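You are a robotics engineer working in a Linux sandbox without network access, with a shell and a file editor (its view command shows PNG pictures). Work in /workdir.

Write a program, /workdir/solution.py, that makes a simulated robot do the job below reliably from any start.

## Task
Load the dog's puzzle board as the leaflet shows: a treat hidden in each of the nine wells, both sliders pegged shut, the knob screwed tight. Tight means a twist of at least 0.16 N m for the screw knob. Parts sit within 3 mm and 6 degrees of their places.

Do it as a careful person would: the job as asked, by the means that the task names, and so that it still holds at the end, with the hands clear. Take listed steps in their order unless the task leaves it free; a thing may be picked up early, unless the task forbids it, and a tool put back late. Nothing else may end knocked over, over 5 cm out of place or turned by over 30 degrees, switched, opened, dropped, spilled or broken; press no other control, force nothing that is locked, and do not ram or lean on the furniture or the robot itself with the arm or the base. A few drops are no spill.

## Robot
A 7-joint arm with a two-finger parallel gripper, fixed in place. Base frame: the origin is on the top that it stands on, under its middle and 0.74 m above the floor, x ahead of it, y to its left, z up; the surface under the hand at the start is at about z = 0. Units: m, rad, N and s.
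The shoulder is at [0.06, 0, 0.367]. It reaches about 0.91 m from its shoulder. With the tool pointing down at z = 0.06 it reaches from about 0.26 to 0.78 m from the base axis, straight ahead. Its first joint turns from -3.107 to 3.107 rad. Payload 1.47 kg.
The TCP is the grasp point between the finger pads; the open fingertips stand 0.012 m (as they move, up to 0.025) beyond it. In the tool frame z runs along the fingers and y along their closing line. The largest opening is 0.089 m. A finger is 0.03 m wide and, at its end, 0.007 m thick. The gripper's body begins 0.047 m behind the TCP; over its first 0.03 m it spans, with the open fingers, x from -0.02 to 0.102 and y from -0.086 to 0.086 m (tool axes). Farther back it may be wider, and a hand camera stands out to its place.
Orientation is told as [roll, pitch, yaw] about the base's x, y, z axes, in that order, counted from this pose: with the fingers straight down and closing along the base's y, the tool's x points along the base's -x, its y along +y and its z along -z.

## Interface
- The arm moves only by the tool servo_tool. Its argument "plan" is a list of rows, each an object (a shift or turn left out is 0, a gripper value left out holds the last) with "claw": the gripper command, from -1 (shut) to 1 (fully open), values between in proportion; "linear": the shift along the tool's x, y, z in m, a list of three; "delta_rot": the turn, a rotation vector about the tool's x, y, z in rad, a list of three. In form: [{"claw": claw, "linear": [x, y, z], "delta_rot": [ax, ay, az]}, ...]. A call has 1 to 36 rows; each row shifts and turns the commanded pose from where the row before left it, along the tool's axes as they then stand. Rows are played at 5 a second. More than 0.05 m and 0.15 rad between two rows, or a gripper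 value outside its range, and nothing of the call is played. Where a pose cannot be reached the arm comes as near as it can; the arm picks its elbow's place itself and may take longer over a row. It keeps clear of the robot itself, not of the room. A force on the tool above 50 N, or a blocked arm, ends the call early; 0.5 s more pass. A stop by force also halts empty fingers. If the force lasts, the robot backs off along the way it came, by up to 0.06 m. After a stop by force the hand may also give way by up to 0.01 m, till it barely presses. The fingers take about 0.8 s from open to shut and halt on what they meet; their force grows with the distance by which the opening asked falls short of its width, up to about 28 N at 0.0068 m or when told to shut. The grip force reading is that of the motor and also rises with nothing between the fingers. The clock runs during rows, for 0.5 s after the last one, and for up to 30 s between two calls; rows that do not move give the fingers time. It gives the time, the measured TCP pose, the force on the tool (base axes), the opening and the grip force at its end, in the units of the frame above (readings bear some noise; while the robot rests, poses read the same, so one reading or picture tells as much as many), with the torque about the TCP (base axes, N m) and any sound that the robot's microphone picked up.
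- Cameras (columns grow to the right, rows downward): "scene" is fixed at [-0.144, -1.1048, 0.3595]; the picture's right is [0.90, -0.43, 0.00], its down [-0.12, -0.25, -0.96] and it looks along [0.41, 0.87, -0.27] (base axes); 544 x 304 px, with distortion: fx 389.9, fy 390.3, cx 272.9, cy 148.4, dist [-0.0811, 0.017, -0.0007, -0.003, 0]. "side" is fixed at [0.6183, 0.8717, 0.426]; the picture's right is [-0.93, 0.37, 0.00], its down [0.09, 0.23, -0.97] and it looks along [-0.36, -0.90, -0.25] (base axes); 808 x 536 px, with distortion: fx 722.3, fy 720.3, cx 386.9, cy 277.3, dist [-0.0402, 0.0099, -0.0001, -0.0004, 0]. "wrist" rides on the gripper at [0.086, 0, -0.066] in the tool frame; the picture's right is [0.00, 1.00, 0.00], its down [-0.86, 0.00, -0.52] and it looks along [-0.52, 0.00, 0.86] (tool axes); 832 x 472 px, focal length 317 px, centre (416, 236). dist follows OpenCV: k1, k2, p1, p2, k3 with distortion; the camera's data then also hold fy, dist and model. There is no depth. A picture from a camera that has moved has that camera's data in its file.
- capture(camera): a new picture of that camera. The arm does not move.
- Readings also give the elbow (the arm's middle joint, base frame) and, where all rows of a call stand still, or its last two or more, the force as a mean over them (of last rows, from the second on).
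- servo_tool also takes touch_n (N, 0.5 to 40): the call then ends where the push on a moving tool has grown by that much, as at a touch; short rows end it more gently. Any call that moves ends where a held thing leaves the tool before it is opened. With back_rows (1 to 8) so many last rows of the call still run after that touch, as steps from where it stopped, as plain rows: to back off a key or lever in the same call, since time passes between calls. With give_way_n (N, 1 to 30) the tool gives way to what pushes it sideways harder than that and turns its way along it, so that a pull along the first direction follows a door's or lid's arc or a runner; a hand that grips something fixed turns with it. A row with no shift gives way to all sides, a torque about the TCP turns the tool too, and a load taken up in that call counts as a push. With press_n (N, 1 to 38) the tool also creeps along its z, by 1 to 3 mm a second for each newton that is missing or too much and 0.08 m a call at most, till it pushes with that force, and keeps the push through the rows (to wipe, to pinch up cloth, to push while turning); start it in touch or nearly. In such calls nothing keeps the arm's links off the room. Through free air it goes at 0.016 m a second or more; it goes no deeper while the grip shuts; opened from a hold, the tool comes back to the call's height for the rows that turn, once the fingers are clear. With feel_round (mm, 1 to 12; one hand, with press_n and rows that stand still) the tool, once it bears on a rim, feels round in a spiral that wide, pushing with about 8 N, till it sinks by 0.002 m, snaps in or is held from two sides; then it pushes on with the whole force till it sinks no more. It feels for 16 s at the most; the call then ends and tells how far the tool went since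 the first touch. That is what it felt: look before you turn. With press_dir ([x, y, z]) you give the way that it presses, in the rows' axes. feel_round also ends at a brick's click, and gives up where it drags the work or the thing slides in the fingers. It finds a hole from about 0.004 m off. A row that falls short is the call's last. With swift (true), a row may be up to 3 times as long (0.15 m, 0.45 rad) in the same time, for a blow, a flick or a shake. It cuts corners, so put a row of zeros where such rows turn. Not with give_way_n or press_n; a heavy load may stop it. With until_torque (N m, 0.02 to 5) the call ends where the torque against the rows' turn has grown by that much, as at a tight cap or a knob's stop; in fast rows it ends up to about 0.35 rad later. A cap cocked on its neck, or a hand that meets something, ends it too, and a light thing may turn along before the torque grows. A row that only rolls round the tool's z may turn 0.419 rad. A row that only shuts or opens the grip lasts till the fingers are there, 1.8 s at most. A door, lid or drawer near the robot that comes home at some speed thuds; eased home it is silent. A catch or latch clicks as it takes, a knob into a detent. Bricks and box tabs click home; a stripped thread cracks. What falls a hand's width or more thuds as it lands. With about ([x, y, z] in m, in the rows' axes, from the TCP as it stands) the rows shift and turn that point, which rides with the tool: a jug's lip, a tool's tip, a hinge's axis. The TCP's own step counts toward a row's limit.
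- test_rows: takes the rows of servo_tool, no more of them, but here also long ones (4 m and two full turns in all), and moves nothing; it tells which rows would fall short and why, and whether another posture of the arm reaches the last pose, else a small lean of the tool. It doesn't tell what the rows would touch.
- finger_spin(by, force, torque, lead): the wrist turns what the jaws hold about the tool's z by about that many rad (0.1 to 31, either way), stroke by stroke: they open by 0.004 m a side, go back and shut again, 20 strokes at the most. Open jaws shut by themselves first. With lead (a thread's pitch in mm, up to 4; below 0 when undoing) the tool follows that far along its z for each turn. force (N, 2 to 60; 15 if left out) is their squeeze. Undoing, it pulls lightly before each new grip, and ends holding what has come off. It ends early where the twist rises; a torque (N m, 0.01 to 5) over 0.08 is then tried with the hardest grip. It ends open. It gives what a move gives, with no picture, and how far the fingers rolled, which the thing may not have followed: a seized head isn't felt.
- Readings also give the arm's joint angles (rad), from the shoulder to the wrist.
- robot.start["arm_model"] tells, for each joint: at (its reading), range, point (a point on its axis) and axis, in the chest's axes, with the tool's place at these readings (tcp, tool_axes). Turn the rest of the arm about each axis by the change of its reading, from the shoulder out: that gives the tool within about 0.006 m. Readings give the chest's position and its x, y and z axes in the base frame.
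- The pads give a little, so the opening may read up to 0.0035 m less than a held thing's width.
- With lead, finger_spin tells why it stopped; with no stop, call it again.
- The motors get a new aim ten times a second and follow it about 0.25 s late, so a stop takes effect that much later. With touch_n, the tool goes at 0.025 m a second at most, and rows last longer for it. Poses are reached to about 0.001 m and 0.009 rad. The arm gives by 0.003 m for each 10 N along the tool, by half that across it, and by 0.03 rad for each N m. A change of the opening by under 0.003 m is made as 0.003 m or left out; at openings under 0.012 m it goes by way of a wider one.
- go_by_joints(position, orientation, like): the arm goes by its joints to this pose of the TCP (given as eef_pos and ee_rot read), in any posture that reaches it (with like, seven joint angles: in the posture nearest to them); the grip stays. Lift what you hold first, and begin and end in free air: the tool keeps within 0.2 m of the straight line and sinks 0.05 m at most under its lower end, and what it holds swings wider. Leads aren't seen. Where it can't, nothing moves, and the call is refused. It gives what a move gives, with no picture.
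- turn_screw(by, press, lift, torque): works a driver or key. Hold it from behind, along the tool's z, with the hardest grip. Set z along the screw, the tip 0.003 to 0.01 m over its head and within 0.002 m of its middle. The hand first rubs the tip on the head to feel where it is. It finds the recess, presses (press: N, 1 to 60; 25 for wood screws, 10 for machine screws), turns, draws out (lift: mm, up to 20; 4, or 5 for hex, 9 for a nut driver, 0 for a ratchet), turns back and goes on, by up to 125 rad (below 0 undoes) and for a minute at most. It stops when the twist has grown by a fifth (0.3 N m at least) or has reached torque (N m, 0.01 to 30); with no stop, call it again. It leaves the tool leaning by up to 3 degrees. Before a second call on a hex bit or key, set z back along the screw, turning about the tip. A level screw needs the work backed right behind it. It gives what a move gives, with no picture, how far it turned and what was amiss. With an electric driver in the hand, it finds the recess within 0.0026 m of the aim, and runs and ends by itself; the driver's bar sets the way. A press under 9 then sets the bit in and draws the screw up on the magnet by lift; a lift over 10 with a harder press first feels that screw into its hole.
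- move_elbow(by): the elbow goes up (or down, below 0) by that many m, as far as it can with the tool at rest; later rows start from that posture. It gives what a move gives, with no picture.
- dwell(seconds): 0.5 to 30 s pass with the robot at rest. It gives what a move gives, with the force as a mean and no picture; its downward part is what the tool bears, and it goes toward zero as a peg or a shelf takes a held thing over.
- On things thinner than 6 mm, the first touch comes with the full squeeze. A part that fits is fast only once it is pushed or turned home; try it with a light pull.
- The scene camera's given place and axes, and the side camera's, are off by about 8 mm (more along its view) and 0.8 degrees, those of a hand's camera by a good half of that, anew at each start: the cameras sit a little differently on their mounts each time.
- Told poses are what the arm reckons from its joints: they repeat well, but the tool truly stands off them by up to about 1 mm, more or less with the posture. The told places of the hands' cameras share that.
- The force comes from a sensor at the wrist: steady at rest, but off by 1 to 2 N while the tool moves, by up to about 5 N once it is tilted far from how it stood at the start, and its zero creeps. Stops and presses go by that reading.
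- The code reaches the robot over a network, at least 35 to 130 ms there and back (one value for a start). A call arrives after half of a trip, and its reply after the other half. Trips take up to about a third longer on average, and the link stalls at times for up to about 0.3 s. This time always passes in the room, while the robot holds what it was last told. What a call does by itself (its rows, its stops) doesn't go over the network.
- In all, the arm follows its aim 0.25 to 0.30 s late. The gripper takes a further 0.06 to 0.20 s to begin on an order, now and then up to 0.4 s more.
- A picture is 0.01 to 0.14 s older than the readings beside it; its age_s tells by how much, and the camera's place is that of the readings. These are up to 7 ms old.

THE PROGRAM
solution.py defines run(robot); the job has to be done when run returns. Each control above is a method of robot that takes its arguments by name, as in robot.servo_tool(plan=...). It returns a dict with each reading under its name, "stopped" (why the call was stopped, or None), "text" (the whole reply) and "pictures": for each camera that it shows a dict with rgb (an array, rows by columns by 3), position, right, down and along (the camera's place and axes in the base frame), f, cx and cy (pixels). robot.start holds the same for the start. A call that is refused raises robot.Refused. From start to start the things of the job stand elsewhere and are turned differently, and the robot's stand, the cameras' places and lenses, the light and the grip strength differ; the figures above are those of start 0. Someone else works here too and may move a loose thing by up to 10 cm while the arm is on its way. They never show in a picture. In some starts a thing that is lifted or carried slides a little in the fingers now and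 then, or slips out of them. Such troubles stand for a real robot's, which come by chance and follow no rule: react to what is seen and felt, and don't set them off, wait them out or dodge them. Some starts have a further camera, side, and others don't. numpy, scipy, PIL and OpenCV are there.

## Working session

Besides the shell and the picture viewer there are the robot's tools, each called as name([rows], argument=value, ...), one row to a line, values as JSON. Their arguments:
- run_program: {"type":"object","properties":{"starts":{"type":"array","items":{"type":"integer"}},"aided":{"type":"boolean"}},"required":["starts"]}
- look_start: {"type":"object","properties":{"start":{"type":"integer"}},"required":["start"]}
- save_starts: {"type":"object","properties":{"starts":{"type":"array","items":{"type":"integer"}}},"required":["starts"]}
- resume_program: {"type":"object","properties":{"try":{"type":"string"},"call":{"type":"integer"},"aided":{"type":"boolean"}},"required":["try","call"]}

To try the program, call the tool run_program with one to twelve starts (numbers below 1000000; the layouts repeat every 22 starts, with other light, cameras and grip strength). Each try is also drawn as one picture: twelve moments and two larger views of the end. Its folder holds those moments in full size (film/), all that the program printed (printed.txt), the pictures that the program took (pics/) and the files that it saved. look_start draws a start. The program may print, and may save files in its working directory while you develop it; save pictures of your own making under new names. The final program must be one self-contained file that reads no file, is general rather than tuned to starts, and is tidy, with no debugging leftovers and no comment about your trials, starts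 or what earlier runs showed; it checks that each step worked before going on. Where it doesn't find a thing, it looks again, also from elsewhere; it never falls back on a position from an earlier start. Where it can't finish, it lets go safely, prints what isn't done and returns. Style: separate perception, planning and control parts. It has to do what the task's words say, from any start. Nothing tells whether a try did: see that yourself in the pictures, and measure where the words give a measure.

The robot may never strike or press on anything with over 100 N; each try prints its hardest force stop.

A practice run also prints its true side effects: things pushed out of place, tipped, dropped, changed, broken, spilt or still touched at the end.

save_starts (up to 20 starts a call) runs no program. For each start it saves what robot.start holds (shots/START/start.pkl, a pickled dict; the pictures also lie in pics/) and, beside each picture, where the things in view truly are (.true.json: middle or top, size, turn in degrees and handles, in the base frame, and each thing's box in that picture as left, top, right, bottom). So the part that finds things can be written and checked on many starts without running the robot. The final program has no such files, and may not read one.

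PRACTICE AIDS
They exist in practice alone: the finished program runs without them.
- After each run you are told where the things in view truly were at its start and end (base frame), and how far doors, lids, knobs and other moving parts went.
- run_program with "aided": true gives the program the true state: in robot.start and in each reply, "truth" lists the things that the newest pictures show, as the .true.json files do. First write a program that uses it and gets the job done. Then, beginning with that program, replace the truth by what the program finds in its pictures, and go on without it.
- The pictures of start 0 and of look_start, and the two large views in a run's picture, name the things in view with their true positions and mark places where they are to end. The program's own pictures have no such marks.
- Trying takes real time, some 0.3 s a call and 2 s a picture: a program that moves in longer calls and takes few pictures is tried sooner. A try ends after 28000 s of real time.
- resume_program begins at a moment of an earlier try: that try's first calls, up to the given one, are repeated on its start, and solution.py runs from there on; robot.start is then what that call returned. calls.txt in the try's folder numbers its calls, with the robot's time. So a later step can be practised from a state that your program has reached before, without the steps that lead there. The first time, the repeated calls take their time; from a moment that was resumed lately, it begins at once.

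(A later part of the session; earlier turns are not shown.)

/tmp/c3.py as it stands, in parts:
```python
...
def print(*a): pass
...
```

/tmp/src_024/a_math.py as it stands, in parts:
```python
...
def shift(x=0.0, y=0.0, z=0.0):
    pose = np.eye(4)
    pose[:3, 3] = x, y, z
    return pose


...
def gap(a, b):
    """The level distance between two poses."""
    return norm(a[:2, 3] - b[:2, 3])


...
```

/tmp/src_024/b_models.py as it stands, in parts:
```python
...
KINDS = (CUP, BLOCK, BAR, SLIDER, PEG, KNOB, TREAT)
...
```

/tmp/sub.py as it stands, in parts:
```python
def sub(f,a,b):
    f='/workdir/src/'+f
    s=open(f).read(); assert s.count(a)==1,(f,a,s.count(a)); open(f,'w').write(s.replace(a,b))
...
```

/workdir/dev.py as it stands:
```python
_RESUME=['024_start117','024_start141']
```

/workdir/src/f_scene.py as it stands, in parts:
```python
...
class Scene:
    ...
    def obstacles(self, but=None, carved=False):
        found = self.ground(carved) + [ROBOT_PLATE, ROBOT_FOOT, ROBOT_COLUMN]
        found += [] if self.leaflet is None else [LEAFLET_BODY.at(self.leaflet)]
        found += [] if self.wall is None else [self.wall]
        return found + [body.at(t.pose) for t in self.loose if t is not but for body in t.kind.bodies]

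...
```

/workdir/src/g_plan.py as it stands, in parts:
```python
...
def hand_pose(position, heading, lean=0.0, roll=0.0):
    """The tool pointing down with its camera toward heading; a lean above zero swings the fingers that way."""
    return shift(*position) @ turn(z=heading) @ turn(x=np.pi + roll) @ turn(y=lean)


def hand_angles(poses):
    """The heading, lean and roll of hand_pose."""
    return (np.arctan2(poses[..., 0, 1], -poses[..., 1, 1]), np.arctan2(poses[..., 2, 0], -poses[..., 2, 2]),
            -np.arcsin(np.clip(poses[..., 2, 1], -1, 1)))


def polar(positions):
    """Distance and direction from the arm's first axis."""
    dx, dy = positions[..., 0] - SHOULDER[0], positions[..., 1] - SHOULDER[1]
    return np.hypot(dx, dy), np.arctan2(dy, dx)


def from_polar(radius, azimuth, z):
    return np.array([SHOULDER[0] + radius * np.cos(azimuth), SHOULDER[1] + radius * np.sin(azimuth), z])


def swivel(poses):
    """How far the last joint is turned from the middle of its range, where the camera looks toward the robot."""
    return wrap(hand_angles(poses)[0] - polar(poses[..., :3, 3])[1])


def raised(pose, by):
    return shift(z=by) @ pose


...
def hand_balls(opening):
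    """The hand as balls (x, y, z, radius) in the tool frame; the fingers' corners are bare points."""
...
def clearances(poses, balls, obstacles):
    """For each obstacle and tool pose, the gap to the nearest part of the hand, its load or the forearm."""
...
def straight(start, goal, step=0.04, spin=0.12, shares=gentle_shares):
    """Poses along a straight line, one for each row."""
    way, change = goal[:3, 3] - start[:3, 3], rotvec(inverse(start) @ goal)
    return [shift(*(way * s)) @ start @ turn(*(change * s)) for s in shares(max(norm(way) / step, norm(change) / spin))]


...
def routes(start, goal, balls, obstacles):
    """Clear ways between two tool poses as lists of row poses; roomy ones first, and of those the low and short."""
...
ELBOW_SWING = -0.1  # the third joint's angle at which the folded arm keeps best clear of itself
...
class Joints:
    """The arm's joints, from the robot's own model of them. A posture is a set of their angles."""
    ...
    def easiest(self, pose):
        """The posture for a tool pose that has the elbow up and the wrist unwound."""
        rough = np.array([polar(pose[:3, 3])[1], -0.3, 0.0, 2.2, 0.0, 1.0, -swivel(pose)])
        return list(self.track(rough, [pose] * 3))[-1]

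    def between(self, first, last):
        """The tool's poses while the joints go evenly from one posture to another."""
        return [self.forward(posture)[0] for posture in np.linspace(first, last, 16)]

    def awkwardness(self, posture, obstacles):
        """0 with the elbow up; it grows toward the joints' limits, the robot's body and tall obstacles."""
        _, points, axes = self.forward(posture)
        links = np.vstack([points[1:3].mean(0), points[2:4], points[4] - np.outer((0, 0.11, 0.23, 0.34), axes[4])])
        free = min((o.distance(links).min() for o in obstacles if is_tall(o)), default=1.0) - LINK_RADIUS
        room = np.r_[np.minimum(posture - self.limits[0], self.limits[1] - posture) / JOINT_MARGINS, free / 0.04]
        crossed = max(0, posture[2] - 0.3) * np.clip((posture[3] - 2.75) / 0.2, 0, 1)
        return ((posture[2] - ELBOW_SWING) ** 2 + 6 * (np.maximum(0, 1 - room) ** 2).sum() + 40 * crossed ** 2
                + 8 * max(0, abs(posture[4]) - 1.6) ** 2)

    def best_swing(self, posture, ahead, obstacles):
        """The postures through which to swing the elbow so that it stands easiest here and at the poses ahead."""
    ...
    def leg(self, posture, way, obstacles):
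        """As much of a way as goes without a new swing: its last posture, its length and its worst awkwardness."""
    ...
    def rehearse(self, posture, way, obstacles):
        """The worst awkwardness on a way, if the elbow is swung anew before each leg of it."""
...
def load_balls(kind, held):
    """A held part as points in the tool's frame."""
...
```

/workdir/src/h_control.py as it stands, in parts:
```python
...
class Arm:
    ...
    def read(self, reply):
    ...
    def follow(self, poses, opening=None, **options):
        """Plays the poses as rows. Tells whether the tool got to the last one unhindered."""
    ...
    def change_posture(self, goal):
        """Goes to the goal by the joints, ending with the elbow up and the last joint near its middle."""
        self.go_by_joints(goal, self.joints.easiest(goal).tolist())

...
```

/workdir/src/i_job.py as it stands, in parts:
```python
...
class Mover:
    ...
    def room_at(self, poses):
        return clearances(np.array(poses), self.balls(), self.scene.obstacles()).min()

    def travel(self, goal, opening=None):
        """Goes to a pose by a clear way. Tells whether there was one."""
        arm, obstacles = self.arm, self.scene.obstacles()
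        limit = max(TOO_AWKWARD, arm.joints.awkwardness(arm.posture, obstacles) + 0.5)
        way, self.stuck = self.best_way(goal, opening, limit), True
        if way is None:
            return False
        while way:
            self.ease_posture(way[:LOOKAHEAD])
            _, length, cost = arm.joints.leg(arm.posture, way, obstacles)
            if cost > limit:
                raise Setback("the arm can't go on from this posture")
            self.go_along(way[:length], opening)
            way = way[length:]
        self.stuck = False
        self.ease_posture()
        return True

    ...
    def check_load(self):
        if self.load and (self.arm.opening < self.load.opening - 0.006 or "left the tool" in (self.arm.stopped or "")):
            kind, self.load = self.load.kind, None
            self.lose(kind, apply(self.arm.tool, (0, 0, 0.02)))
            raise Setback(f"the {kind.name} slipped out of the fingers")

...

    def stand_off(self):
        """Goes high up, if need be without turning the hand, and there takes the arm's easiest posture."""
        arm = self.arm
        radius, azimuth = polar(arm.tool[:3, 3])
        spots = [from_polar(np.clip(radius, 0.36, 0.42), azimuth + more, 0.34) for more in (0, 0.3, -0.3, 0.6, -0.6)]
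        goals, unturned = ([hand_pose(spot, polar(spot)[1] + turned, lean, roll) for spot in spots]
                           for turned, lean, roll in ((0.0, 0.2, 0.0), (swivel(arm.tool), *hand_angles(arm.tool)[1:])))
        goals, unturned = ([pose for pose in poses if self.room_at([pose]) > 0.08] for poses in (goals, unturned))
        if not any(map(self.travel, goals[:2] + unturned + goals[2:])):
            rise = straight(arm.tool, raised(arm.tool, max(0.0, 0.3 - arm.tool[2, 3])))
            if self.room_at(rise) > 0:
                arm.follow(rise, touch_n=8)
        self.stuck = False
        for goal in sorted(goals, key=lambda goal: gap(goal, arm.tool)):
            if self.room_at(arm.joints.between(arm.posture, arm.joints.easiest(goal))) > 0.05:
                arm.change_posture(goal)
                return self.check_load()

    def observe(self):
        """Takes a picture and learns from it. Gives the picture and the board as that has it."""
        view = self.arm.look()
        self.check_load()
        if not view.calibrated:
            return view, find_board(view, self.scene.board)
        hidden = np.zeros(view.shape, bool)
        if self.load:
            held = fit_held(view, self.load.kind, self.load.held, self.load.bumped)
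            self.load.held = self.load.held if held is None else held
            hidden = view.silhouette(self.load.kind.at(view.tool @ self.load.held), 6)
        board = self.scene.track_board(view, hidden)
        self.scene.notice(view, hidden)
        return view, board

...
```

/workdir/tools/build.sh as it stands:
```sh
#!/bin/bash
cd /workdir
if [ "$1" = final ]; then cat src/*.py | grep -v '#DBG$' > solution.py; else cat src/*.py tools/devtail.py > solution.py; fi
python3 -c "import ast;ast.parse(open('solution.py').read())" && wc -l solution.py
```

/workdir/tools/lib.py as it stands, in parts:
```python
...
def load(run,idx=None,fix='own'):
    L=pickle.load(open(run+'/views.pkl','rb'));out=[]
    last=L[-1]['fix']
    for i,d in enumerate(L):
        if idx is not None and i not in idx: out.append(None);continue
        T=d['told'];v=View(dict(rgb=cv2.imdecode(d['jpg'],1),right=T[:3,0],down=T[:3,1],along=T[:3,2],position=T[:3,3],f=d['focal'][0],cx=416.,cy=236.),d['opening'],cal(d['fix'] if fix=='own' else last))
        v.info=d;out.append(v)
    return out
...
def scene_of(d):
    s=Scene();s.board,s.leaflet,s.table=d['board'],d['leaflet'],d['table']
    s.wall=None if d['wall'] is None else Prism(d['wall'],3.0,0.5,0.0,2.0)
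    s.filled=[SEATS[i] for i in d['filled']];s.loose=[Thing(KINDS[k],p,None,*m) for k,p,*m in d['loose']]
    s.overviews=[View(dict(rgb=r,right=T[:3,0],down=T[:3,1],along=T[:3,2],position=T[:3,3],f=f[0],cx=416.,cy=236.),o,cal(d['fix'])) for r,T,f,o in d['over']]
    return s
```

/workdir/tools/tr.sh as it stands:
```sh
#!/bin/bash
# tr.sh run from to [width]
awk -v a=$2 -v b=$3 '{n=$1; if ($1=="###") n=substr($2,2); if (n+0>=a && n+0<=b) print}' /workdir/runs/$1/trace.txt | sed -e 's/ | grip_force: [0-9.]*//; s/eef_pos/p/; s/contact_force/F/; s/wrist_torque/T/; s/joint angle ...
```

resume_program(try="024_start117", call=324, aided=true)

```text
start 117: the program ran to its end; ended at 498 s after 4 calls; force stops 0; side effects: none; picture: runs/027_start117/film.png
truly, at the start (base frame, m): puzzle board middle [0.349, -0.311, 0.031], turned -4.0 degrees; liver treat middle [0.007, -0.45, 0.012], turned -25.0 degrees; liver treat middle [0.051, -0.46, 0.012], turned -8.0 degrees; liver treat middle [0.096, -0.471, 0.012], turned -14.0 degrees; liver treat middle [0.017, -0.405, 0.012], turned -20.0 degrees; liver treat middle [0.062, -0.416, 0.012], turned -3.0 degrees; liver treat middle [0.107, -0.427, 0.012], turned -9.0 degrees; liver treat middle [0.028, -0.36, 0.012], turned -15.0 degrees; liver treat middle [0.073, -0.371, 0.012], turned -21.0 degrees; liver treat middle [0.118, -0.382, 0.012], turned -4.0 degrees; cover cup middle [0.575, -0.1, 0.024], turned 83.0 degrees; cover cup middle [0.644, -0.063, 0.024], turned 104.0 degrees; cover cup middle [0.724, -0.117, 0.024], turned 121.0 degrees; bone block middle [0.605, -0.269, 0.013], turned 0.0 degrees; bone block middle [0.69, -0.282, 0.013], turned -7.0 degrees; slider lid middle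 [0.577, -0.449, 0.016], turned -6.0 degrees
truly, at the end (base frame, m): puzzle board middle [0.349, -0.311, 0.031], turned -4.0 degrees; liver treat middle [0.389, -0.38, 0.018], turned 39.0 degrees; liver treat middle [0.224, -0.271, 0.016], turned 88.0 degrees; liver treat middle [0.312, -0.312, 0.026], turned 41.0 degrees; liver treat middle [0.384, -0.316, 0.026], turned 41.0 degrees; liver treat middle [0.3, -0.374, 0.018], turned 25.0 degrees; liver treat middle [0.475, -0.289, 0.016], turned 83.0 degrees; liver treat middle [0.29, -0.24, 0.029], turned 40.0 degrees; liver treat middle [0.416, -0.248, 0.029], turned 56.0 degrees; liver treat middle [0.354, -0.245, 0.029], turned 55.0 degrees; cover cup middle [0.575, -0.1, 0.024], turned 83.0 degrees; cover cup middle [0.644, -0.063, 0.024], turned 104.0 degrees; cover cup middle [0.724, -0.117, 0.024], turned 121.0 degrees; bone block middle [0.605, -0.269, 0.013], turned 0.0 degrees; bone block middle [0.69, -0.282, 0.013], turned -7.0 degrees; slider lid middle [0.477, -0.288, 0.043], turned -94.0 degrees
[0 p-1] Setback: no way to the place of the bar.
[0 p-1] Setback: no way to the place of the bar.
[0 p-1] Setback: no way to set the bar down.
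[0 p-1] Setback: no way to set the bar down.
[0 p-1] Setback: no way to set the bar down.
[0 p-1] Setback: no way to set the bar down.
[0 p-1] Setback: no way to set the bar down.
[0 p-1] Setback: no way to set the bar down.
[4 p-1] Not done: bar, knob, block, block, cup, cup, cup, tightening the knob, the last look.
real 442 cpu 404
```

```bash
cd /workdir && cat runs/027_start117/trace.txt | grep -v "^###" | cut -c1-300; cat > /tmp/k6.py <<'EOF'
exec(open('/workdir/tools/lib.py').read())
np.set_printoptions(precision=2)
J=Joints(pickle.load(open('/workdir/shots/0/start.pkl','rb')))
def pose_of(p,r):
    T=shift(*p);T[:3,:3]=Rotation.from_euler('xyz',r).as_matrix()@np.diag([-1.,1,-1]);return T
S=pickle.load(open(f'/workdir/runs/024_start117/states.pkl','rb'))[324]; s=scene_of(S); ob=s.obstacles(); ld=S['load']; del S
balls=np.vstack([hand_balls(0.036),load_balls(KINDS[ld[0]],ld[1])])
for q,tool in (([-1.403,1.162,0.681,2.236,2.075,-1.189,0.59],pose_of([0.1098,-0.1751,0.0283],[0.002,0.778,-0.316])),([-1.41,1.126,0.766,2.18,2.157,-1.281,0.541],pose_of([0.1401,-0.1856,0.0606],[0.002,0.777,-0.316]))):
  q=np.array(q)
  print('awk',J.awkwardness(q,ob),'room',clearances(tool[None],balls,ob)[:,0].round(3)[[0,1]],np.sort(clearances(tool[None],balls,ob)[:,0])[:3]*1e3)
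  radius, azimuth = polar(tool[:3, 3])
  spots = [from_polar(np.clip(radius, 0.36, 0.42), azimuth + more, 0.34) for more in (0, 0.3, -0.3, 0.6, -0.6)]
  goals, unturned = ([hand_pose(spot, polar(spot)[1] + turned, lean, roll) for spot in spots]
                           for turned, lean, roll in ((0.0, 0.2, 0.0), (swivel(tool), *hand_angles(tool)[1:])))
  for g in goals[:2]+unturned:
    t=time.time()
    print('goal room %.3f'%clearances(g[None],balls,ob).min(), [round(J.rehearse(q,w,ob),1) for w in itertools.islice(routes(tool,g,balls,ob),0,20,2)], round(time.time()-t,1))
EOF
python3 /tmp/k6.py
```

```text
1 servo_tool {'plan': 11, 'touch_n': 4} -> clock: 477.8 | eef_pos: [0.1097, -0.1751, 0.0283] | ee_rot: [0.001, 0.778, -0.316] | contact_force: [0.1, 2.7, 3.0] | wrist_torque: [-0.36, -0.19, 0.26] | opening: 0.036 | grip_force: 28.2 | joint angles: [-1.401, 1.161, 0.679, 2.236, 2.077, -1.187, 0.588] 
2 servo_tool {'plan': 1, 'claw': 0.03} -> clock: 479.1 | eef_pos: [0.1098, -0.1752, 0.0283] | ee_rot: [0.001, 0.778, -0.316] | contact_force: [0.2, 2.4, 2.0] | mean force: [0.22, 2.46, 2.23] | wrist_torque: [-0.32, -0.15, 0.24] | opening: 0.046 | grip_force: 0.0 | joint angles: [-1.401, 1.161, 0.679
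3 servo_tool {'plan': 4} -> clock: 480.5 | eef_pos: [0.1369, -0.1841, 0.0695] | ee_rot: [0.002, 0.777, -0.316] | contact_force: [0.0, 2.7, 2.1] | wrist_torque: [-0.36, -0.18, 0.26] | opening: 0.046 | grip_force: 0.1 | joint angles: [-1.407, 1.084, 0.763, 2.204, 2.183, -1.267, 0.525]
4 servo_tool {'plan': 7, 'touch_n': 8} -> clock: 497.7 | eef_pos: [0.1379, -0.1842, 0.2995] | ee_rot: [0.0, 0.777, -0.316] | contact_force: [0.1, 2.7, 2.0] | wrist_torque: [-0.35, -0.16, 0.27] | opening: 0.046 | grip_force: 0.0 | joint angles: [-1.808, 0.527, 1.25, 2.271, 2.601, -1.588, 0.173]
awk 2.414961000000001 room [-0.    0.01] [-1.23  5.45  6.91]
goal room -0.004 [np.float64(152.5), np.float64(167.6), np.float64(153.6), np.float64(3594.9), np.float64(3594.9), np.float64(159.5), np.float64(3594.7), np.float64(3595.2), np.float64(6.6), np.float64(7.0)] 2.5
goal room 0.009 [np.float64(153.5), np.float64(3595.9), np.float64(153.8), np.float64(155.8), np.float64(3595.4), np.float64(161.3), np.float64(161.0), np.float64(161.6), np.float64(169.7), np.float64(6.8)] 2.2
goal room 0.160 [np.float64(163.9), np.float64(168.5), np.float64(160.8), np.float64(166.6), np.float64(169.9), np.float64(175.6), np.float64(176.4), np.float64(1180.1), np.float64(15.9), np.float64(15.9)] 1.9
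goal room 0.142 [np.float64(111.0), np.float64(1180.4), np.float64(162.6), np.float64(166.0), np.float64(169.8), np.float64(1180.4), np.float64(1180.6), np.float64(1180.6), np.float64(16.2), np.float64(16.2)] 2.2
goal room 0.172 [np.float64(129.3), np.float64(1179.9), np.float64(162.6), np.float64(1282.0), np.float64(1275.0), np.float64(1276.7), np.float64(1180.0), np.float64(1180.1), np.float64(15.9), np.float64(15.9)] 2.4
goal room 0.120 [np.float64(163.8), np.float64(111.0), np.float64(163.8), np.float64(165.8), np.float64(170.0), np.float64(1180.9), np.float64(181.1), np.float64(1181.0), np.float64(15.9), np.float64(15.9)] 2.0
goal room 0.178 [np.float64(111.0), np.float64(117.2), np.float64(164.0), np.float64(168.0), np.float64(1283.4), np.float64(1781.8), np.float64(1179.9), np.float64(1180.0), np.float64(16.1), np.float64(16.1)] 2.3
awk 3.2319479999999996 room [0.03 0.04] [22.05 22.26 30.96]
goal room 0.001 [np.float64(6.3), np.float64(6.3), np.float64(6.3), np.float64(6.3), np.float64(9.8), np.float64(7.9), np.float64(7.9), np.float64(9.3), np.float64(6.3), np.float64(3594.9)] 2.1
goal room 0.017 [np.float64(6.3), np.float64(7.5), np.float64(9.2), np.float64(6.3), np.float64(6.3), np.float64(7.5), np.float64(9.2), np.float64(6.3), np.float64(3595.2), np.float64(139.3)] 2.3
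goal room 0.165 [np.float64(23.3), np.float64(23.3), np.float64(23.3), np.float64(20.9), np.float64(20.9), np.float64(23.3), np.float64(23.3), np.float64(23.3), np.float64(20.9), np.float64(133.2)] 1.1
goal room 0.143 [np.float64(23.2), np.float64(23.2), np.float64(20.7), np.float64(23.2), np.float64(23.2), np.float64(20.7), np.float64(1142.0), np.float64(138.0), np.float64(1002.2), np.float64(168.6)] 1.5
goal room 0.181 [np.float64(22.2), np.float64(22.2), np.float64(20.6), np.float64(22.2), np.float64(22.2), np.float64(20.6), np.float64(140.4), np.float64(1001.4), np.float64(1001.4), np.float64(1099.7)] 1.6
goal room 0.117 [np.float64(21.7), np.float64(21.7), np.float64(20.6), np.float64(21.7), np.float64(21.7), np.float64(20.6), np.float64(1002.4), np.float64(1002.5), np.float64(1002.5), np.float64(168.6)] 1.6
goal room 0.190 [np.float64(20.6), np.float64(20.6), np.float64(20.6), np.float64(135.6), np.float64(135.3), np.float64(1001.3), np.float64(1085.7), np.float64(170.2), np.float64(189.3), np.float64(1001.3)] 2.0
```

```bash
cd /workdir && cat > /tmp/j1.py <<'EOF'
import pickle,glob,numpy as np,sys
np.set_printoptions(precision=2,suppress=True,linewidth=200)
for r in sorted(glob.glob(f'/workdir/runs/{sys.argv[1]}_*')):
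    M,_=pickle.load(open(r+'/moves.pkl','rb'))
    Q=np.array([m['q1'] for m in M])
    i=np.abs(Q[:,4]).argmax(); k=Q[:,5].argmin()
    print(r[-8:],len(M),'max|J5|',Q[i],M[i]['n'],'minJ6',Q[k],M[k]['n'],'J7',np.abs(Q[:,6]).max())
EOF
python3 /tmp/j1.py 024
```

```text
start116 473 max|J5| [0.88 0.14 0.07 2.86 0.63 0.39 0.29] 522 minJ6 [ 0.41  0.01  0.29  3.04 -0.05  0.09  0.71] 450 J7 2.433
start117 225 max|J5| [-0.74  0.9   0.02  2.09  2.76 -0.94 -0.06] 317 minJ6 [-0.71  0.9   0.32  1.51  2.35 -1.47 -0.44] 315 J7 2.719
start118 516 max|J5| [ 0.89 -0.53 -1.68  3.06 -1.33  0.62  0.79] 274 minJ6 [-0.5   0.   -0.28  3.06  0.02  0.08  0.78] 556 J7 1.885
start121 476 max|J5| [ 0.21 -0.56 -1.08  3.06 -0.89  0.75  0.33] 216 minJ6 [-0.54  0.03 -0.21  3.01  0.    0.09 -0.73] 494 J7 2.826
start124 438 max|J5| [-0.55  1.   -0.14  1.38 -1.55  0.09  1.82] 281 minJ6 [-0.22  1.07 -0.47  1.59 -0.07 -0.16  0.67] 278 J7 2.714
start125 450 max|J5| [-0.46  0.21 -0.05  2.77  0.61  0.27  0.55] 338 minJ6 [-0.32  0.12 -0.17  2.87  0.14  0.15 -0.8 ] 474 J7 1.923
start130 560 max|J5| [ 1.49 -0.33 -1.59  3.06 -1.36  0.34  0.17] 476 minJ6 [ 1.03 -0.09 -1.    3.12 -0.94  0.1   1.47] 421 J7 2.548
start135 547 max|J5| [ 1.14 -1.13 -2.09  3.03 -1.71  1.11  1.41] 187 minJ6 [-0.68  0.11 -0.26  2.88  0.19  0.14 -0.95] 594 J7 2.656
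start137 511 max|J5| [ 0.93 -0.47 -0.96  3.1  -0.89  0.49  0.43] 326 minJ6 [ 0.61 -0.06 -0.42  3.13 -0.31  0.07  1.1 ] 396 J7 2.253
start141 941 max|J5| [ 0.32  0.42  0.1   2.44  1.48  0.08 -1.85] 307 minJ6 [-1.06  0.33  0.04  2.94  0.15 -0.13 -0.07] 317 J7 2.56
start144 444 max|J5| [-1.1   0.33  0.11  2.48  0.8   0.36 -2.05] 580 minJ6 [ 0.18  0.46 -0.16  2.54 -0.46  0.18 -0.99] 321 J7 2.054
start148 499 max|J5| [ 0.73  0.23  0.05  2.96  1.06  0.26 -0.13] 201 minJ6 [ 0.04  0.45 -0.01  2.57  0.01  0.12 -1.75] 290 J7 1.791
```

```bash
cd /workdir && cat > /tmp/e2.py <<'EOF'
exec(open('/tmp/sub.py').read())
sub('g_plan.py','''        return ((posture[2] - ELBOW_SWING) ** 2 + 6 * (np.maximum(0, 1 - room) ** 2).sum() + 40 * crossed ** 2
                + 8 * max(0, abs(posture[4]) - 1.6) ** 2)''','''        flipped = np.clip(max(abs(posture[4]) - 1.6, min(abs(posture[4]) - 1.0, -posture[5] - 0.2)) / 0.6, 0, 1)
        return (posture[2] - ELBOW_SWING) ** 2 + 6 * (np.maximum(0, 1 - room) ** 2).sum() + 40 * crossed ** 2 + 9 * flipped ** 2''')
sub('g_plan.py','''it grows toward the joints' limits, the robot's body and tall obstacles."""''','''it grows toward the joints' limits, the robot's body, tall obstacles and a flipped wrist."""''')
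sub('i_job.py','''    def travel(self, goal, opening=None):
        """Goes to a pose by a clear way. Tells whether there was one."""''','''    def travel(self, goal, opening=None, slack=0.5):
        """Goes to a pose by a clear way. Tells whether there was one. An arm that stands badly may get worse by slack."""''')
sub('i_job.py','''arm.joints.awkwardness(arm.posture, obstacles) + 0.5)''','''arm.joints.awkwardness(arm.posture, obstacles) + slack)''')
between('i_job.py','    def stand_off(self):','    def observe(self):','''    def stand_off(self):
        """Goes high up, and there takes the arm's easiest posture."""
        arm, azimuth = self.arm, polar(self.arm.tool[:3, 3])[1]
        goals = [hand_pose(from_polar(radius, azimuth + more, 0.36), azimuth + more, 0.2)
                 for more in (0, 0.3, -0.3, 0.6, -0.6) for radius in (0.42, 0.52)]
        goals = [goal for goal in goals if self.room_at([goal]) > 0.055]
        if not any(self.travel(goal, slack=4.0) for goal in goals[:4]):
            rise = straight(arm.tool, raised(arm.tool, max(0.0, 0.3 - arm.tool[2, 3])))
            if self.room_at(rise) > 0:
                arm.follow(rise, touch_n=8)
        self.stuck = False
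        for goal in sorted(goals, key=lambda goal: gap(goal, arm.tool)):
            if self.room_at(arm.joints.between(arm.posture, arm.joints.easiest(goal))) > 0.05:
                arm.change_posture(goal)
                return self.check_load()

''')
EOF
python3 /tmp/e2.py; cat > /tmp/k6.py <<'EOF'
exec(open('/workdir/tools/lib.py').read())
np.set_printoptions(precision=2,legacy='1.25')
J=Joints(pickle.load(open('/workdir/shots/0/start.pkl','rb')))
def pose_of(p,r):
    T=shift(*p);T[:3,:3]=Rotation.from_euler('xyz',r).as_matrix()@np.diag([-1.,1,-1]);return T
S=pickle.load(open(f'/workdir/runs/024_start117/states.pkl','rb'))[324]; s=scene_of(S); ob=s.obstacles(); ld=S['load']; del S
balls=np.vstack([hand_balls(0.036),load_balls(KINDS[ld[0]],ld[1])])
for q,tool in (([-1.403,1.162,0.681,2.236,2.075,-1.189,0.59],pose_of([0.1098,-0.1751,0.0283],[0.002,0.778,-0.316])),([-1.41,1.126,0.766,2.18,2.157,-1.281,0.541],pose_of([0.1401,-0.1856,0.0606],[0.002,0.777,-0.316]))):
  q=np.array(q)
  print('awk',J.awkwardness(q,ob))
  radius, azimuth = polar(tool[:3, 3])
  goals = [hand_pose(from_polar(radius, azimuth + more, 0.36), azimuth + more, 0.2)
                 for more in (0, 0.3, -0.3, 0.6, -0.6) for radius in (0.42, 0.52)]
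  print([round(clearances(g[None],balls,ob).min(),3) for g in goals])
  for g in [g for g in goals if clearances(g[None],balls,ob).min()>0.055][:3]:
    t=time.time()
    W=list(itertools.islice(routes(tool,g,balls,ob),0,20,2)); C=[round(J.rehearse(q,w,ob),1) for w in W]
    print(C, round(time.time()-t,1))
    way=W[int(np.argmin(C))]; p=q
    while way:
        p0=[p,*J.best_swing(p,way[:3],ob)][-1]; p,l,c=J.leg(p0,way,ob); way=way[l:]
    p=[p,*J.best_swing(p,(),ob)][-1]
    B=np.array(J.between(p,J.easiest(g)))
    print('   end',p,'unflip room',clearances(B,balls,ob).min(),'stray',np.abs(B[:,:3,3]-g[:3,3]).max(0),B[:,2,3].min())
EOF
python3 /tmp/k6.py;  tools/tr.sh 024_start135 180 190 260
```

```text
awk 9.609961
[0.053, 0.149, 0.059, 0.143, 0.051, 0.151, 0.068, 0.132, 0.054, 0.148]
[178.5, 188.8, 178.8, 381.8, 181.6, 837.7, 180.9, 9.8, 9.8, 9.7] 2.2
   end [-1.69  0.61  0.72  1.21  2.69 -1.27 -2.85] unflip room 0.1490580947717292 stray [0.1  0.2  0.18] 0.3599999959883606
[178.9, 2116.6, 179.0, 2116.4, 181.6, 190.4, 2116.6, 2116.3, 10.7, 10.5] 2.3
   end [-1.88  0.27  1.08  1.75  2.84 -1.08 -2.87] unflip room 0.05870822067087139 stray [0.12 0.19 0.14] 0.358877935693653
[451.6, 178.9, 179.0, 181.4, 181.4, 181.2, 9.8, 9.8, 9.7, 9.7] 2.0
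   end [-1.37  0.61  0.7   1.2   2.71 -1.26 -2.86] unflip room 0.14251769896184047 stray [0.14 0.2  0.18] 0.3599994814716432
awk 9.749956
[0.055, 0.147, 0.062, 0.138, 0.052, 0.151, 0.073, 0.126, 0.052, 0.15]
[10.4, 10.4, 10.6, 13.8, 13.8, 11.8, 12.5, 11.5, 11.5, 12.7] 1.7
   end [-2.06  0.27  1.1   1.75  2.83 -1.09 -2.86] unflip room 0.05501440891135617 stray [0.1  0.2  0.14] 0.3586248415594935
[9.9, 9.9, 9.7, 9.7, 11.2, 12.7, 9.7, 51.2, 10.8, 10.8] 1.6
   end [-1.52  0.6   0.65  1.2   2.74 -1.26 -2.88] unflip room 0.14675322535365048 stray [0.12 0.2  0.18] 0.3599999987032493
[10.9, 10.7, 10.7, 13.9, 13.8, 10.5, 11.9, 10.7, 10.8, 12.3] 1.7
   end [-1.77  0.28  1.11  1.75  2.82 -1.09 -2.85] unflip room 0.06231323976726105 stray [0.14 0.18 0.14] 0.3584035493175159
180 {'plan': 3,'claw': -0.33} -> p: [0.181,0.0432,0.1031] | r: [0.0,-0.302,2.962] | F: [0.1,0.5,0.1] | T: [-0.07,0.01,0.01] | o: 0.0301 | J: [1.056,-0.881,-1.443,3.115,-1.091,1.023,1.009]
181 go_by_joints {'position': [0.18080156623310809,0.042861019500871775,0.10321498374041851],'orientation': [0.0,-0.30200000000000005,2.962],'like': [1.0435695654014703,-1.7614383375241152,-1.7608261807933985,3.0674042854366363,-1.4874634844711268,1.8633512456
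182 {'plan': 5,'claw': -0.33} -> p: [0.1766,0.0346,0.08] | r: [0.002,-0.302,2.644] | F: [0.2,0.3,0.1] | T: [-0.05,0.02,0.0] | o: 0.0301 | J: [0.82,-1.588,-1.906,3.112,-1.614,1.663,1.304]
183 go_by_joints {'position': [0.1764015662331081,0.03426101950087177,0.08011498374041852],'orientation': [0.0020000000000000018,-0.30200000000000005,2.644],'like': [0.929149297401095,-1.19936338621826,-1.7871365096566185,3.114860030926834,-1.4628556901469856,
184 capture {'camera': 'wrist'} -> pic 31 None
### [184 p31]   take [0.17  0.039 0.004] off 2.0 2 swivel/lean -0.78 -0.31 [0.946,-1.134,-1.766,3.114,-1.429,1.201,1.281]
185 {'plan': 3} -> p: [0.1763,0.0358,0.0516] | r: [-0.003,-0.293,2.609] | F: [0.3,0.3,0.2] | T: [-0.04,0.03,0.0] | o: 0.0301 | J: [1.063,-1.11,-1.991,3.074,-1.63,1.117,1.375]
186 {'plan': 7,'touch_n': 6} -> p: [0.1765,0.0367,0.0363] | r: [0.0,-0.302,2.609] | F: [0.3,0.6,0.2] | T: [-0.08,0.03,0.02] | o: 0.0301 | J: [1.141,-1.134,-2.091,3.033,-1.703,1.107,1.412]
187 {'plan': 1,'claw': -1.0} -> p: [0.1765,0.0366,0.0363] | r: [0.0,-0.302,2.609] | F: [0.2,0.6,0.3] | T: [-0.08,0.01,0.01] | o: 0.0147 | J: [1.141,-1.134,-2.091,3.033,-1.705,1.107,1.412]
### [187 p31]   gripped 0.0147 28.8 [-0.039  0.679  0.096]
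188 {'plan': 4} -> p: [0.1759,0.0366,0.0816] | r: [0.0,-0.302,2.609] | F: [0.3,0.2,-0.2] | T: [-0.03,0.04,0.0] | o: 0.0147 | J: [0.927,-1.103,-1.756,3.128,-1.421,1.161,1.302]
189 test_rows {'plan': 13} -> every row is in reach
190 go_by_joints {'position': [0.1754085851832487,0.03628253726947907,0.08175594048954839],'orientation': [0.0,-0.3019999999999998,2.609],'like': [0.7630583261966299,-1.6807616714081473,-1.9465334862208554,3.123651488513974,-1.6537206342854618,1.75639614814195
```

```bash
cd /workdir && tools/build.sh
```

```text
2579 solution.py
```

resume_program(try="024_start117", call=324, aided=true)

```text
start 117: the program ran to its end; ended at 1107 s after 395 calls; force stops 0; side effects: none; picture: runs/028_start117/film.png
truly, at the start (base frame, m): puzzle board middle [0.349, -0.311, 0.031], turned -4.0 degrees; liver treat middle [0.007, -0.45, 0.012], turned -25.0 degrees; liver treat middle [0.051, -0.46, 0.012], turned -8.0 degrees; liver treat middle [0.096, -0.471, 0.012], turned -14.0 degrees; liver treat middle [0.017, -0.405, 0.012], turned -20.0 degrees; liver treat middle [0.062, -0.416, 0.012], turned -3.0 degrees; liver treat middle [0.107, -0.427, 0.012], turned -9.0 degrees; liver treat middle [0.028, -0.36, 0.012], turned -15.0 degrees; liver treat middle [0.073, -0.371, 0.012], turned -21.0 degrees; liver treat middle [0.118, -0.382, 0.012], turned -4.0 degrees; cover cup middle [0.575, -0.1, 0.024], turned 83.0 degrees; cover cup middle [0.644, -0.063, 0.024], turned 104.0 degrees; cover cup middle [0.724, -0.117, 0.024], turned 121.0 degrees; bone block middle [0.605, -0.269, 0.013], turned 0.0 degrees; bone block middle [0.69, -0.282, 0.013], turned -7.0 degrees; slider lid middle [0.577, -0.449, 0.016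], turned -6.0 degrees
truly, at the end (base frame, m): puzzle board middle [0.349, -0.31, 0.031], turned -4.0 degrees; liver treat middle [0.389, -0.38, 0.018], turned 39.0 degrees; liver treat middle [0.312, -0.311, 0.026], turned 41.0 degrees; liver treat middle [0.384, -0.316, 0.026], turned 41.0 degrees; liver treat middle [0.299, -0.374, 0.018], turned 25.0 degrees; liver treat middle [0.29, -0.24, 0.029], turned 40.0 degrees; liver treat middle [0.416, -0.247, 0.029], turned 56.0 degrees; liver treat middle [0.354, -0.245, 0.029], turned 55.0 degrees; cover cup middle [0.417, -0.249, 0.05], turned 50.0 degrees; cover cup middle [0.353, -0.244, 0.05], turned 73.0 degrees; cover cup middle [0.29, -0.24, 0.05], turned 84.0 degrees; bone block middle [0.299, -0.375, 0.042], turned -4.0 degrees; bone block middle [0.389, -0.382, 0.042], turned -4.0 degrees; slider lid middle [0.477, -0.288, 0.043], turned -94.0 degrees; locking peg middle [0.474, -0.322, 0.036], turned -113.0 degrees; slider lid middle [0.226, -0.27, 0.043], turned -4.0 degrees
[0 p-1] Setback: no way to the place of the bar.
[2 p-1] Setback: the bar slipped out of the fingers.
[8 p-1] Setback: the arm can't go on from this posture.
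[65 p6] Setback: the bar slipped out of the fingers.
[395 p39] Done: the board is loaded.
real 774 cpu 35
```

```bash
cd /workdir && head -40 runs/028_start117/log.txt | cut -c1-200; tools/tr.sh 028_start117 1 70 200 | grep -v "^###" | cut -c1-210
```

```text
[0 p-1] fill ('bar', 0.0)
[0 p-1] Setback: no way to the place of the bar.
[2 p-1] Setback: the bar slipped out of the fingers.
[2 p-1] fill ('bar', 0.0)
[8 p-1] Setback: the arm can't go on from this posture.
[15 p-1] fill ('bar', 0.0)
[23 p0]    seat bar [ 0.14  0.41  0.07 -0.  ] [ 1.398 -0.348]
[36 p3]    stray bar [ 0.074 -0.195 -0.   ] tilt 3 [0.83 0.92 1.76]
[36 p3] fill ('bar', 0.0)
[42 p4]   take [ 0.073 -0.196 -0.   ] off 1.2 0 swivel/lean -1.98 0.53 [-0.609, 0.145, -0.449, 2.859, -0.613, 0.602, 2.868]
[45 p4]   gripped 0.036 27.9 [-0.019  0.015 -0.302]
[51 p5]    held bar 0.0 0.95 [ 0.353 -0.461  0.424] [0.131 0.128 0.234]
[53 p5]   set down [-0.11 -0.41 -0.  ] 0 lean 0.523 -0.14808686861984138
[55 p5] fill ('bar', 0.0)
[61 p6]   take [-0.111 -0.409 -0.   ] off 0.7 0 swivel/lean 0.84 0.01 [-1.883, 0.436, -0.072, 2.34, 0.091, 0.36, -0.906]
[64 p6]   gripped 0.036 27.8 [ 0.275  0.104 -0.661]
[65 p6] Setback: the bar slipped out of the fingers.
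[65 p6] fill ('bar', 0.0)
[78 p10]    stray bar [-0.11  -0.41   0.001] tilt 1 [0.84 0.93 1.77]
[78 p10] fill ('bar', 0.0)
[82 p11]   take [-0.111 -0.407 -0.   ] off 3.3 0 swivel/lean 0.84 0.01 [-1.854, 0.429, -0.099, 2.337, 0.134, 0.38, -0.942]
[85 p11]   gripped 0.036 28.4 [0.085 0.059 0.715]
[90 p12]    held bar 0.0 0.89 [ 2.15  -0.369  0.573] [-0.002  0.047 -0.357]
[90 p12]   aim [ 0.348 -0.31  -0.001] -4.01 swivel 0.75 [-0.742, 0.298, -0.082, 2.409, 0.075, 0.435, -0.812]
[94 p12]   down [-0.328 -0.49  12.581] True [0.7 1.3 0.7]
[95 p12]   down [-0.328 -0.49  12.581] True [0.5 1.2 1.2]
[96 p12]   down [-0.328 -0.29  12.281] True [1.  1.4 0.3]
[97 p12]   down [ 0.272 -0.29   0.281] False [0.8 1.1 1.3]
[100 p13]    seat bar [0.89 1.   0.84 0.59] [ 0.345 -0.65 ]
[100 p13] fill ('knob', 0.0)
[103 p14]   take [ 0.786 -0.212 -0.   ] off 1.5 0 swivel/lean -0.13 0.26 [-0.213, 1.189, -0.117, 1.002, 0.103, 0.698, 0.101]
[106 p14]   gripped 0.03 27.9 [-0.321  0.968  0.192]
[112 p15]    held knob 0.0 0.86 [-0.263 -0.363  0.804] [-0.023 -0.05  -0.016]
[114 p15]   set down [ 0.251 -0.501 -0.   ] 0 lean 0.26200112578559986 0.45002764178530064
[116 p15] fill ('knob', 0.0)
[120 p16]   take [ 0.251 -0.5   -0.   ] off 0.9 0 swivel/lean -0.02 -0.0 [-1.107, 0.634, -0.101, 1.96, 0.129, 0.555, -0.075]
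[123 p16]   gripped 0.0288 28.3 [0.701 0.372 0.916]
[128 p17]    held knob 0.0 0.75 [-0.115 -0.185  0.622] [ 0.028 -0.087  0.066]
[128 p17]    held knob 0.17 0.97 [-0.946 -0.315  1.323] [ 0.022 -0.077  0.029]
[128 p17]   aim [ 0.348 -0.31  -0.001] -4.05 swivel 0.76 [-0.684, 0.297, -0.133, 2.416, 0.091, 0.431, -0.824]
1 test_rows {'plan': 21} -> every row is in reach
2 {'plan': 4} -> p: [0.1208,-0.2155,0.07] | r: [-0.002,0.419,-0.051] | F: [0.5,1.9,1.0] | T: [-0.26,0.05,0.11] | o: 0.0 | J: [-1.653,0.789,0.894,2.545,1.915,-0.955,0.412] | stopped in row 4: the held 
3 test_rows {'plan': 15} -> every row is in reach
4 go_by_joints {'position': [0.1203643839860881,-0.2158277697713979,0.07041953074757637],'orientation': [-0.0020000000000000087,0.41900000000000026,-0.05099999999999999],'like': [-1.3402631232223496,0
5 go_by_joints {'position': [0.1203643839860881,-0.2158277697713979,0.07041953074757637],'orientation': [-0.0020000000000000087,0.41900000000000026,-0.05099999999999999],'like': [-0.9463170691721224,0
6 go_by_joints {'position': [0.1203643839860881,-0.2158277697713979,0.07041953074757637],'orientation': [-0.0020000000000000087,0.41900000000000026,-0.05099999999999999],'like': [-0.7375463750446544,0
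7 {'plan': 11,'claw': 1.0} -> p: [0.109,-0.3163,0.1728] | r: [-0.003,0.148,0.663] | F: [0.7,1.2,0.4] | T: [-0.17,0.12,0.01] | o: 0.0888 | J: [-1.337,0.195,0.086,2.297,2.869,-0.613,-1.696]
8 go_by_joints {'position': [0.1085643839860881,-0.31662776977139795,0.17321953074757637],'orientation': [-0.0030000000000000027,0.14800000000000013,0.6630000000000001],'like': [-1.7960669083650858,0.
9 go_by_joints {'position': [0.1079643839860881,-0.3161277697713979,0.17331953074757636],'orientation': [-0.0019999999999999463,0.14700000000000002,0.6599999999999999],'like': [-1.4108068404873826,0.1
10 test_rows {'plan': 10} -> every row is in reach
11 go_by_joints {'position': [0.1072643839860881,-0.3170277697713979,0.17421953074757637],'orientation': [-0.0030000000000000027,0.14800000000000013,0.661],'like': [-1.5190742256160195,0.1975590980605
12 {'plan': 9} -> p: [0.1354,-0.5031,0.3493] | r: [-0.003,0.192,1.658] | F: [1.2,1.1,0.0] | T: [-0.16,0.2,-0.04] | o: 0.0888 | J: [-1.88,0.592,0.798,1.307,2.653,-1.232,-2.745]
13 go_by_joints {'position': [0.1349643839860881,-0.5034277697713979,0.34971953074757633],'orientation': [-0.0029999999999998916,0.19199999999999995,1.658],'like': [-1.8244208236125519,0.5659498829331
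14 {'plan': 1} -> p: [0.1377,-0.5146,0.359] | r: [-0.002,0.194,1.723] | F: [1.1,0.8,0.2] | T: [-0.11,0.18,-0.04] | o: 0.0888 | J: [-1.829,0.632,0.759,1.196,2.665,-1.279,-2.841]
15 go_by_joints {'position': [0.1366772356213425,-0.5143156633211448,0.36],'orientation': [1.1102230246251565e-16,0.19999999999999996,1.7187922113953125],'like': [-1.4227845128532732,0.001170278935170
16 test_rows {'plan': 9} -> every row is in reach
17 {'plan': 4,'claw': 1.0} -> p: [0.133,-0.4078,0.2784] | r: [0.002,0.117,1.752] | F: [0.9,0.7,0.4] | T: [-0.09,0.17,-0.02] | o: 0.0888 | J: [-1.491,-0.204,0.096,2.436,0.024,0.789,-0.023]
18 go_by_joints {'position': [0.1325643839860881,-0.40812776977139786,0.2788195307475763],'orientation': [0.0020000000000000018,0.11700000000000021,1.752],'like': [-0.6695612337334518,-0.2661254208154
19 go_by_joints {'position': [0.1325643839860881,-0.40812776977139786,0.2788195307475763],'orientation': [0.0020000000000000018,0.11700000000000021,1.752],'like': [-0.3040541900716182,-0.4053666236377
20 {'plan': 3,'claw': 1.0} -> p: [0.1292,-0.3174,0.2078] | r: [0.003,0.041,1.801] | F: [0.6,0.6,0.5] | T: [-0.07,0.12,-0.01] | o: 0.0888 | J: [-0.478,-0.497,-0.927,2.726,-0.583,0.775,0.421]
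21 go_by_joints {'position': [0.1287643839860881,-0.31772776977139794,0.20821953074757638],'orientation': [0.0030000000000001137,0.040999999999999925,1.801],'like': [-0.2749550823606714,-0.66692626657
22 {'plan': 2,'claw': 1.0} -> p: [0.1276,-0.271,0.1726] | r: [-0.002,0.002,1.831] | F: [0.7,0.6,0.2] | T: [-0.09,0.12,0.0] | o: 0.0888 | J: [-0.375,-0.641,-1.093,2.848,-0.82,0.81,0.574]
23 capture {'camera': 'wrist'} -> pic 0 None
24 test_rows {'plan': 8} -> every row is in reach
25 {'plan': 5,'claw': 1.0} -> p: [0.1071,-0.231,0.1217] | r: [-0.002,-0.098,2.34] | F: [0.6,0.7,0.5] | T: [-0.11,0.11,0.0] | o: 0.0888 | J: [-0.264,-0.585,-1.318,2.922,-1.005,0.766,0.168]
26 go_by_joints {'position': [0.1066255575764527,-0.23170380867698073,0.12170888726010726],'orientation': [-0.0020000000000000018,-0.09799999999999986,2.34],'like': [-0.7303588855983688,-0.28771259575
27 go_by_joints {'position': [0.1066255575764527,-0.23170380867698073,0.12170888726010726],'orientation': [-0.0020000000000000018,-0.09799999999999986,2.34],'like': [-1.067845557872556,-0.241943693552
28 {'plan': 3,'claw': 1.0} -> p: [0.0967,-0.2075,0.0933] | r: [0.002,-0.152,2.621] | F: [0.5,1.0,0.6] | T: [-0.16,0.09,0.03] | o: 0.0888 | J: [-1.105,-0.134,-0.316,3.046,-0.476,0.356,-0.436]
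29 capture {'camera': 'wrist'} -> pic 1 None
30 test_rows {'plan': 10} -> every row is in reach
31 go_by_joints {'position': [0.09641136142370221,-0.20766790104858243,0.09325871444361318],'orientation': [0.0012812967467228376,-0.15016191726751815,2.620810017260341],'like': [-1.2908666690576907,-
32 {'plan': 10,'claw': 1.0} -> p: [0.0731,-0.2213,0.0932] | r: [-0.002,-0.154,1.567] | F: [0.8,0.7,-0.1] | T: [-0.1,0.14,0.01] | o: 0.0888 | J: [-1.281,-0.086,-0.253,2.986,-0.033,0.391,0.073]
33 capture {'camera': 'wrist'} -> pic 2 None
34 test_rows {'plan': 10} -> every row is in reach
35 {'plan': 10,'claw': 1.0} -> p: [0.0513,-0.2074,0.0931] | r: [0.0,-0.152,0.525] | F: [0.8,0.4,-0.1] | T: [-0.05,0.14,0.0] | o: 0.0888 | J: [-1.442,-0.154,-0.223,3.079,0.293,0.314,0.672]
36 capture {'camera': 'wrist'} -> pic 3 None
37 test_rows {'plan': 11} -> every row is in reach
38 {'plan': 9,'claw': 0.12} -> p: [0.1017,-0.1998,0.0934] | r: [-0.005,0.531,-0.206] | F: [0.5,2.0,1.5] | T: [-0.27,-0.03,0.16] | o: 0.05 | J: [-1.271,0.038,0.204,2.868,-0.648,0.709,2.878]
39 go_by_joints {'position': [0.10141725227907762,-0.20008171999246593,0.0938288012911029],'orientation': [-0.0049999999999999906,0.5309999999999997,-0.20600000000000002],'like': [-0.6308638750334834,
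40 {'plan': 2,'claw': 0.12} -> p: [0.1017,-0.1995,0.0737] | r: [-0.002,0.531,-0.204] | F: [0.3,2.1,1.7] | T: [-0.3,-0.07,0.16] | o: 0.05 | J: [-0.939,0.134,-0.138,2.85,-0.684,0.63,2.92]
41 go_by_joints {'position': [0.10141725227907762,-0.19978171999246594,0.0741288012911029],'orientation': [-0.0020000000000000018,0.5310000000000001,-0.204],'like': [-0.6178627167277477,0.144566245107
42 capture {'camera': 'wrist'} -> pic 4 None
43 {'plan': 3} -> p: [0.1025,-0.2017,0.0455] | r: [-0.002,0.531,-0.204] | F: [0.4,2.0,1.8] | T: [-0.29,-0.06,0.16] | o: 0.05 | J: [-0.614,0.305,-0.435,2.824,-0.607,0.476,2.894]
44 {'plan': 7,'touch_n': 6} -> p: [0.102,-0.2012,0.029] | r: [0.0,0.518,-0.211] | F: [0.4,1.9,1.5] | T: [-0.27,-0.03,0.15] | o: 0.05 | J: [-0.623,0.389,-0.429,2.81,-0.602,0.396,2.904]
45 {'plan': 1,'claw': -1.0} -> p: [0.102,-0.2012,0.0291] | r: [0.0,0.518,-0.211] | F: [0.4,2.2,1.9] | T: [-0.3,-0.06,0.16] | o: 0.036 | J: [-0.623,0.389,-0.431,2.81,-0.602,0.396,2.904]
46 {'plan': 4} -> p: [0.102,-0.2007,0.0744] | r: [0.0,0.518,-0.211] | F: [0.5,2.1,1.3] | T: [-0.3,-0.04,0.15] | o: 0.036 | J: [-0.597,0.14,-0.469,2.861,-0.604,0.593,2.855]
47 test_rows {'plan': 14} -> every row is in reach
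48 {'plan': 14} -> p: [-0.097,-0.4356,0.058] | r: [-0.002,0.523,-1.119] | F: [0.6,1.7,0.3] | T: [-0.28,0.07,0.09] | o: 0.036 | J: [-1.292,0.833,-0.543,1.829,0.101,0.998,2.421]
49 go_by_joints {'position': [-0.09757540116193092,-0.4359325169647724,0.05856857415883846],'orientation': [-0.002000000000000113,0.5230000000000001,-1.1190000000000002],'like': [-1.599106317045302,0.
50 go_by_joints {'position': [-0.09757540116193092,-0.4359325169647724,0.05856857415883846],'orientation': [-0.002000000000000113,0.5230000000000001,-1.1190000000000002],'like': [-1.6804681674892161,0
51 capture {'camera': 'wrist'} -> pic 5 None
52 {'plan': 2} -> p: [-0.0971,-0.436,0.0413] | r: [0.0,0.524,-1.117] | F: [0.5,1.1,0.4] | T: [-0.2,0.05,0.07] | o: 0.036 | J: [-1.618,0.787,-0.182,1.812,-0.218,0.988,2.644]
53 {'plan': 11,'touch_n': 3} -> p: [-0.0974,-0.4355,0.0292] | r: [0.0,0.523,-1.126] | F: [0.3,1.4,1.1] | T: [-0.19,0.03,0.06] | o: 0.036 | J: [-1.618,0.817,-0.185,1.801,-0.209,0.969,2.649] | stopped i
54 {'plan': 1,'claw': 0.03} -> p: [-0.0974,-0.4355,0.0291] | r: [0.0,0.523,-1.126] | F: [0.3,1.1,0.5] | T: [-0.17,0.04,0.06] | o: 0.046 | J: [-1.618,0.817,-0.185,1.801,-0.209,0.969,2.649]
55 {'plan': 4} -> p: [-0.0887,-0.4528,0.0755] | r: [0.0,0.522,-1.126] | F: [0.6,1.2,0.5] | T: [-0.19,0.08,0.08] | o: 0.046 | J: [-1.588,0.745,-0.195,1.759,-0.19,1.082,2.634]
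56 test_rows {'plan': 31} -> every row is in reach
57 {'plan': 24,'claw': 0.12} -> p: [-0.1064,-0.4176,0.0957] | r: [0.002,0.039,1.454] | F: [1.0,0.7,0.3] | T: [-0.1,0.17,-0.01] | o: 0.05 | J: [-2.443,0.417,0.449,2.339,-0.417,0.417,0.038]
58 go_by_joints {'position': [-0.10627360570410568,-0.4179885972700904,0.0960214220090172],'orientation': [0.0020000000000000018,0.038999999999999924,1.454],'like': [-1.8422701991849926,0.371384361736
59 go_by_joints {'position': [-0.10627360570410568,-0.4179885972700904,0.0960214220090172],'orientation': [0.0020000000000000018,0.038999999999999924,1.454],'like': [-1.7554462669276942,0.376241094970
60 {'plan': 7,'claw': 0.12} -> p: [-0.1103,-0.4099,0.0721] | r: [0.003,0.007,2.016] | F: [1.1,1.1,0.3] | T: [-0.17,0.19,-0.01] | o: 0.05 | J: [-1.883,0.436,-0.072,2.34,0.091,0.36,-0.906]
61 capture {'camera': 'wrist'} -> pic 6 None
62 {'plan': 3} -> p: [-0.1102,-0.4094,0.0453] | r: [-0.002,-0.003,2.025] | F: [1.0,0.8,0.4] | T: [-0.12,0.17,0.0] | o: 0.05 | J: [-1.888,0.52,-0.063,2.316,0.098,0.311,-0.92]
63 {'plan': 7,'touch_n': 6} -> p: [-0.11,-0.4087,0.0275] | r: [-0.002,-0.003,2.014] | F: [0.8,1.0,0.4] | T: [-0.14,0.14,0.0] | o: 0.05 | J: [-1.892,0.574,-0.056,2.302,0.108,0.272,-0.918]
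64 {'plan': 1,'claw': -1.0} -> p: [-0.11,-0.4087,0.0275] | r: [-0.002,-0.003,2.014] | F: [0.9,0.9,0.8] | T: [-0.09,0.16,-0.01] | o: 0.036 | J: [-1.892,0.574,-0.056,2.302,0.108,0.272,-0.916]
65 {'plan': 4} -> p: [-0.1096,-0.4079,0.0726] | r: [0.002,0.0,2.014] | F: [0.9,1.0,0.2] | T: [-0.14,0.16,-0.01] | o: 0.0 | J: [-1.871,0.433,-0.084,2.342,0.093,0.37,-0.906] | stopped in row 4: the held
66 test_rows {'plan': 7} -> every row is in reach
67 {'plan': 7,'claw': 1.0} -> p: [-0.0804,-0.4589,0.1734] | r: [-0.002,0.0,2.096] | F: [0.7,1.0,0.2] | T: [-0.14,0.13,-0.01] | o: 0.0888 | J: [-1.77,0.265,-0.099,2.192,0.044,0.688,-0.853]
68 capture {'camera': 'wrist'} -> pic 7 None
69 test_rows {'plan': 6} -> every row is in reach
70 {'plan': 6,'claw': 1.0} -> p: [-0.0873,-0.4214,0.0927] | r: [-0.003,-0.154,2.62] | F: [0.6,0.9,0.5] | T: [-0.14,0.11,0.02] | o: 0.0888 | J: [-1.77,0.401,-0.096,2.293,-0.234,0.499,-1.127]
```

```bash
cd /workdir && : > dev.py && tools/build.sh && df -h /workdir | tail -1 && du -sh runs
```

```text
2579 solution.py
/dev/vda        252G  8.3G   73G  11% /
6.6G	runs
```

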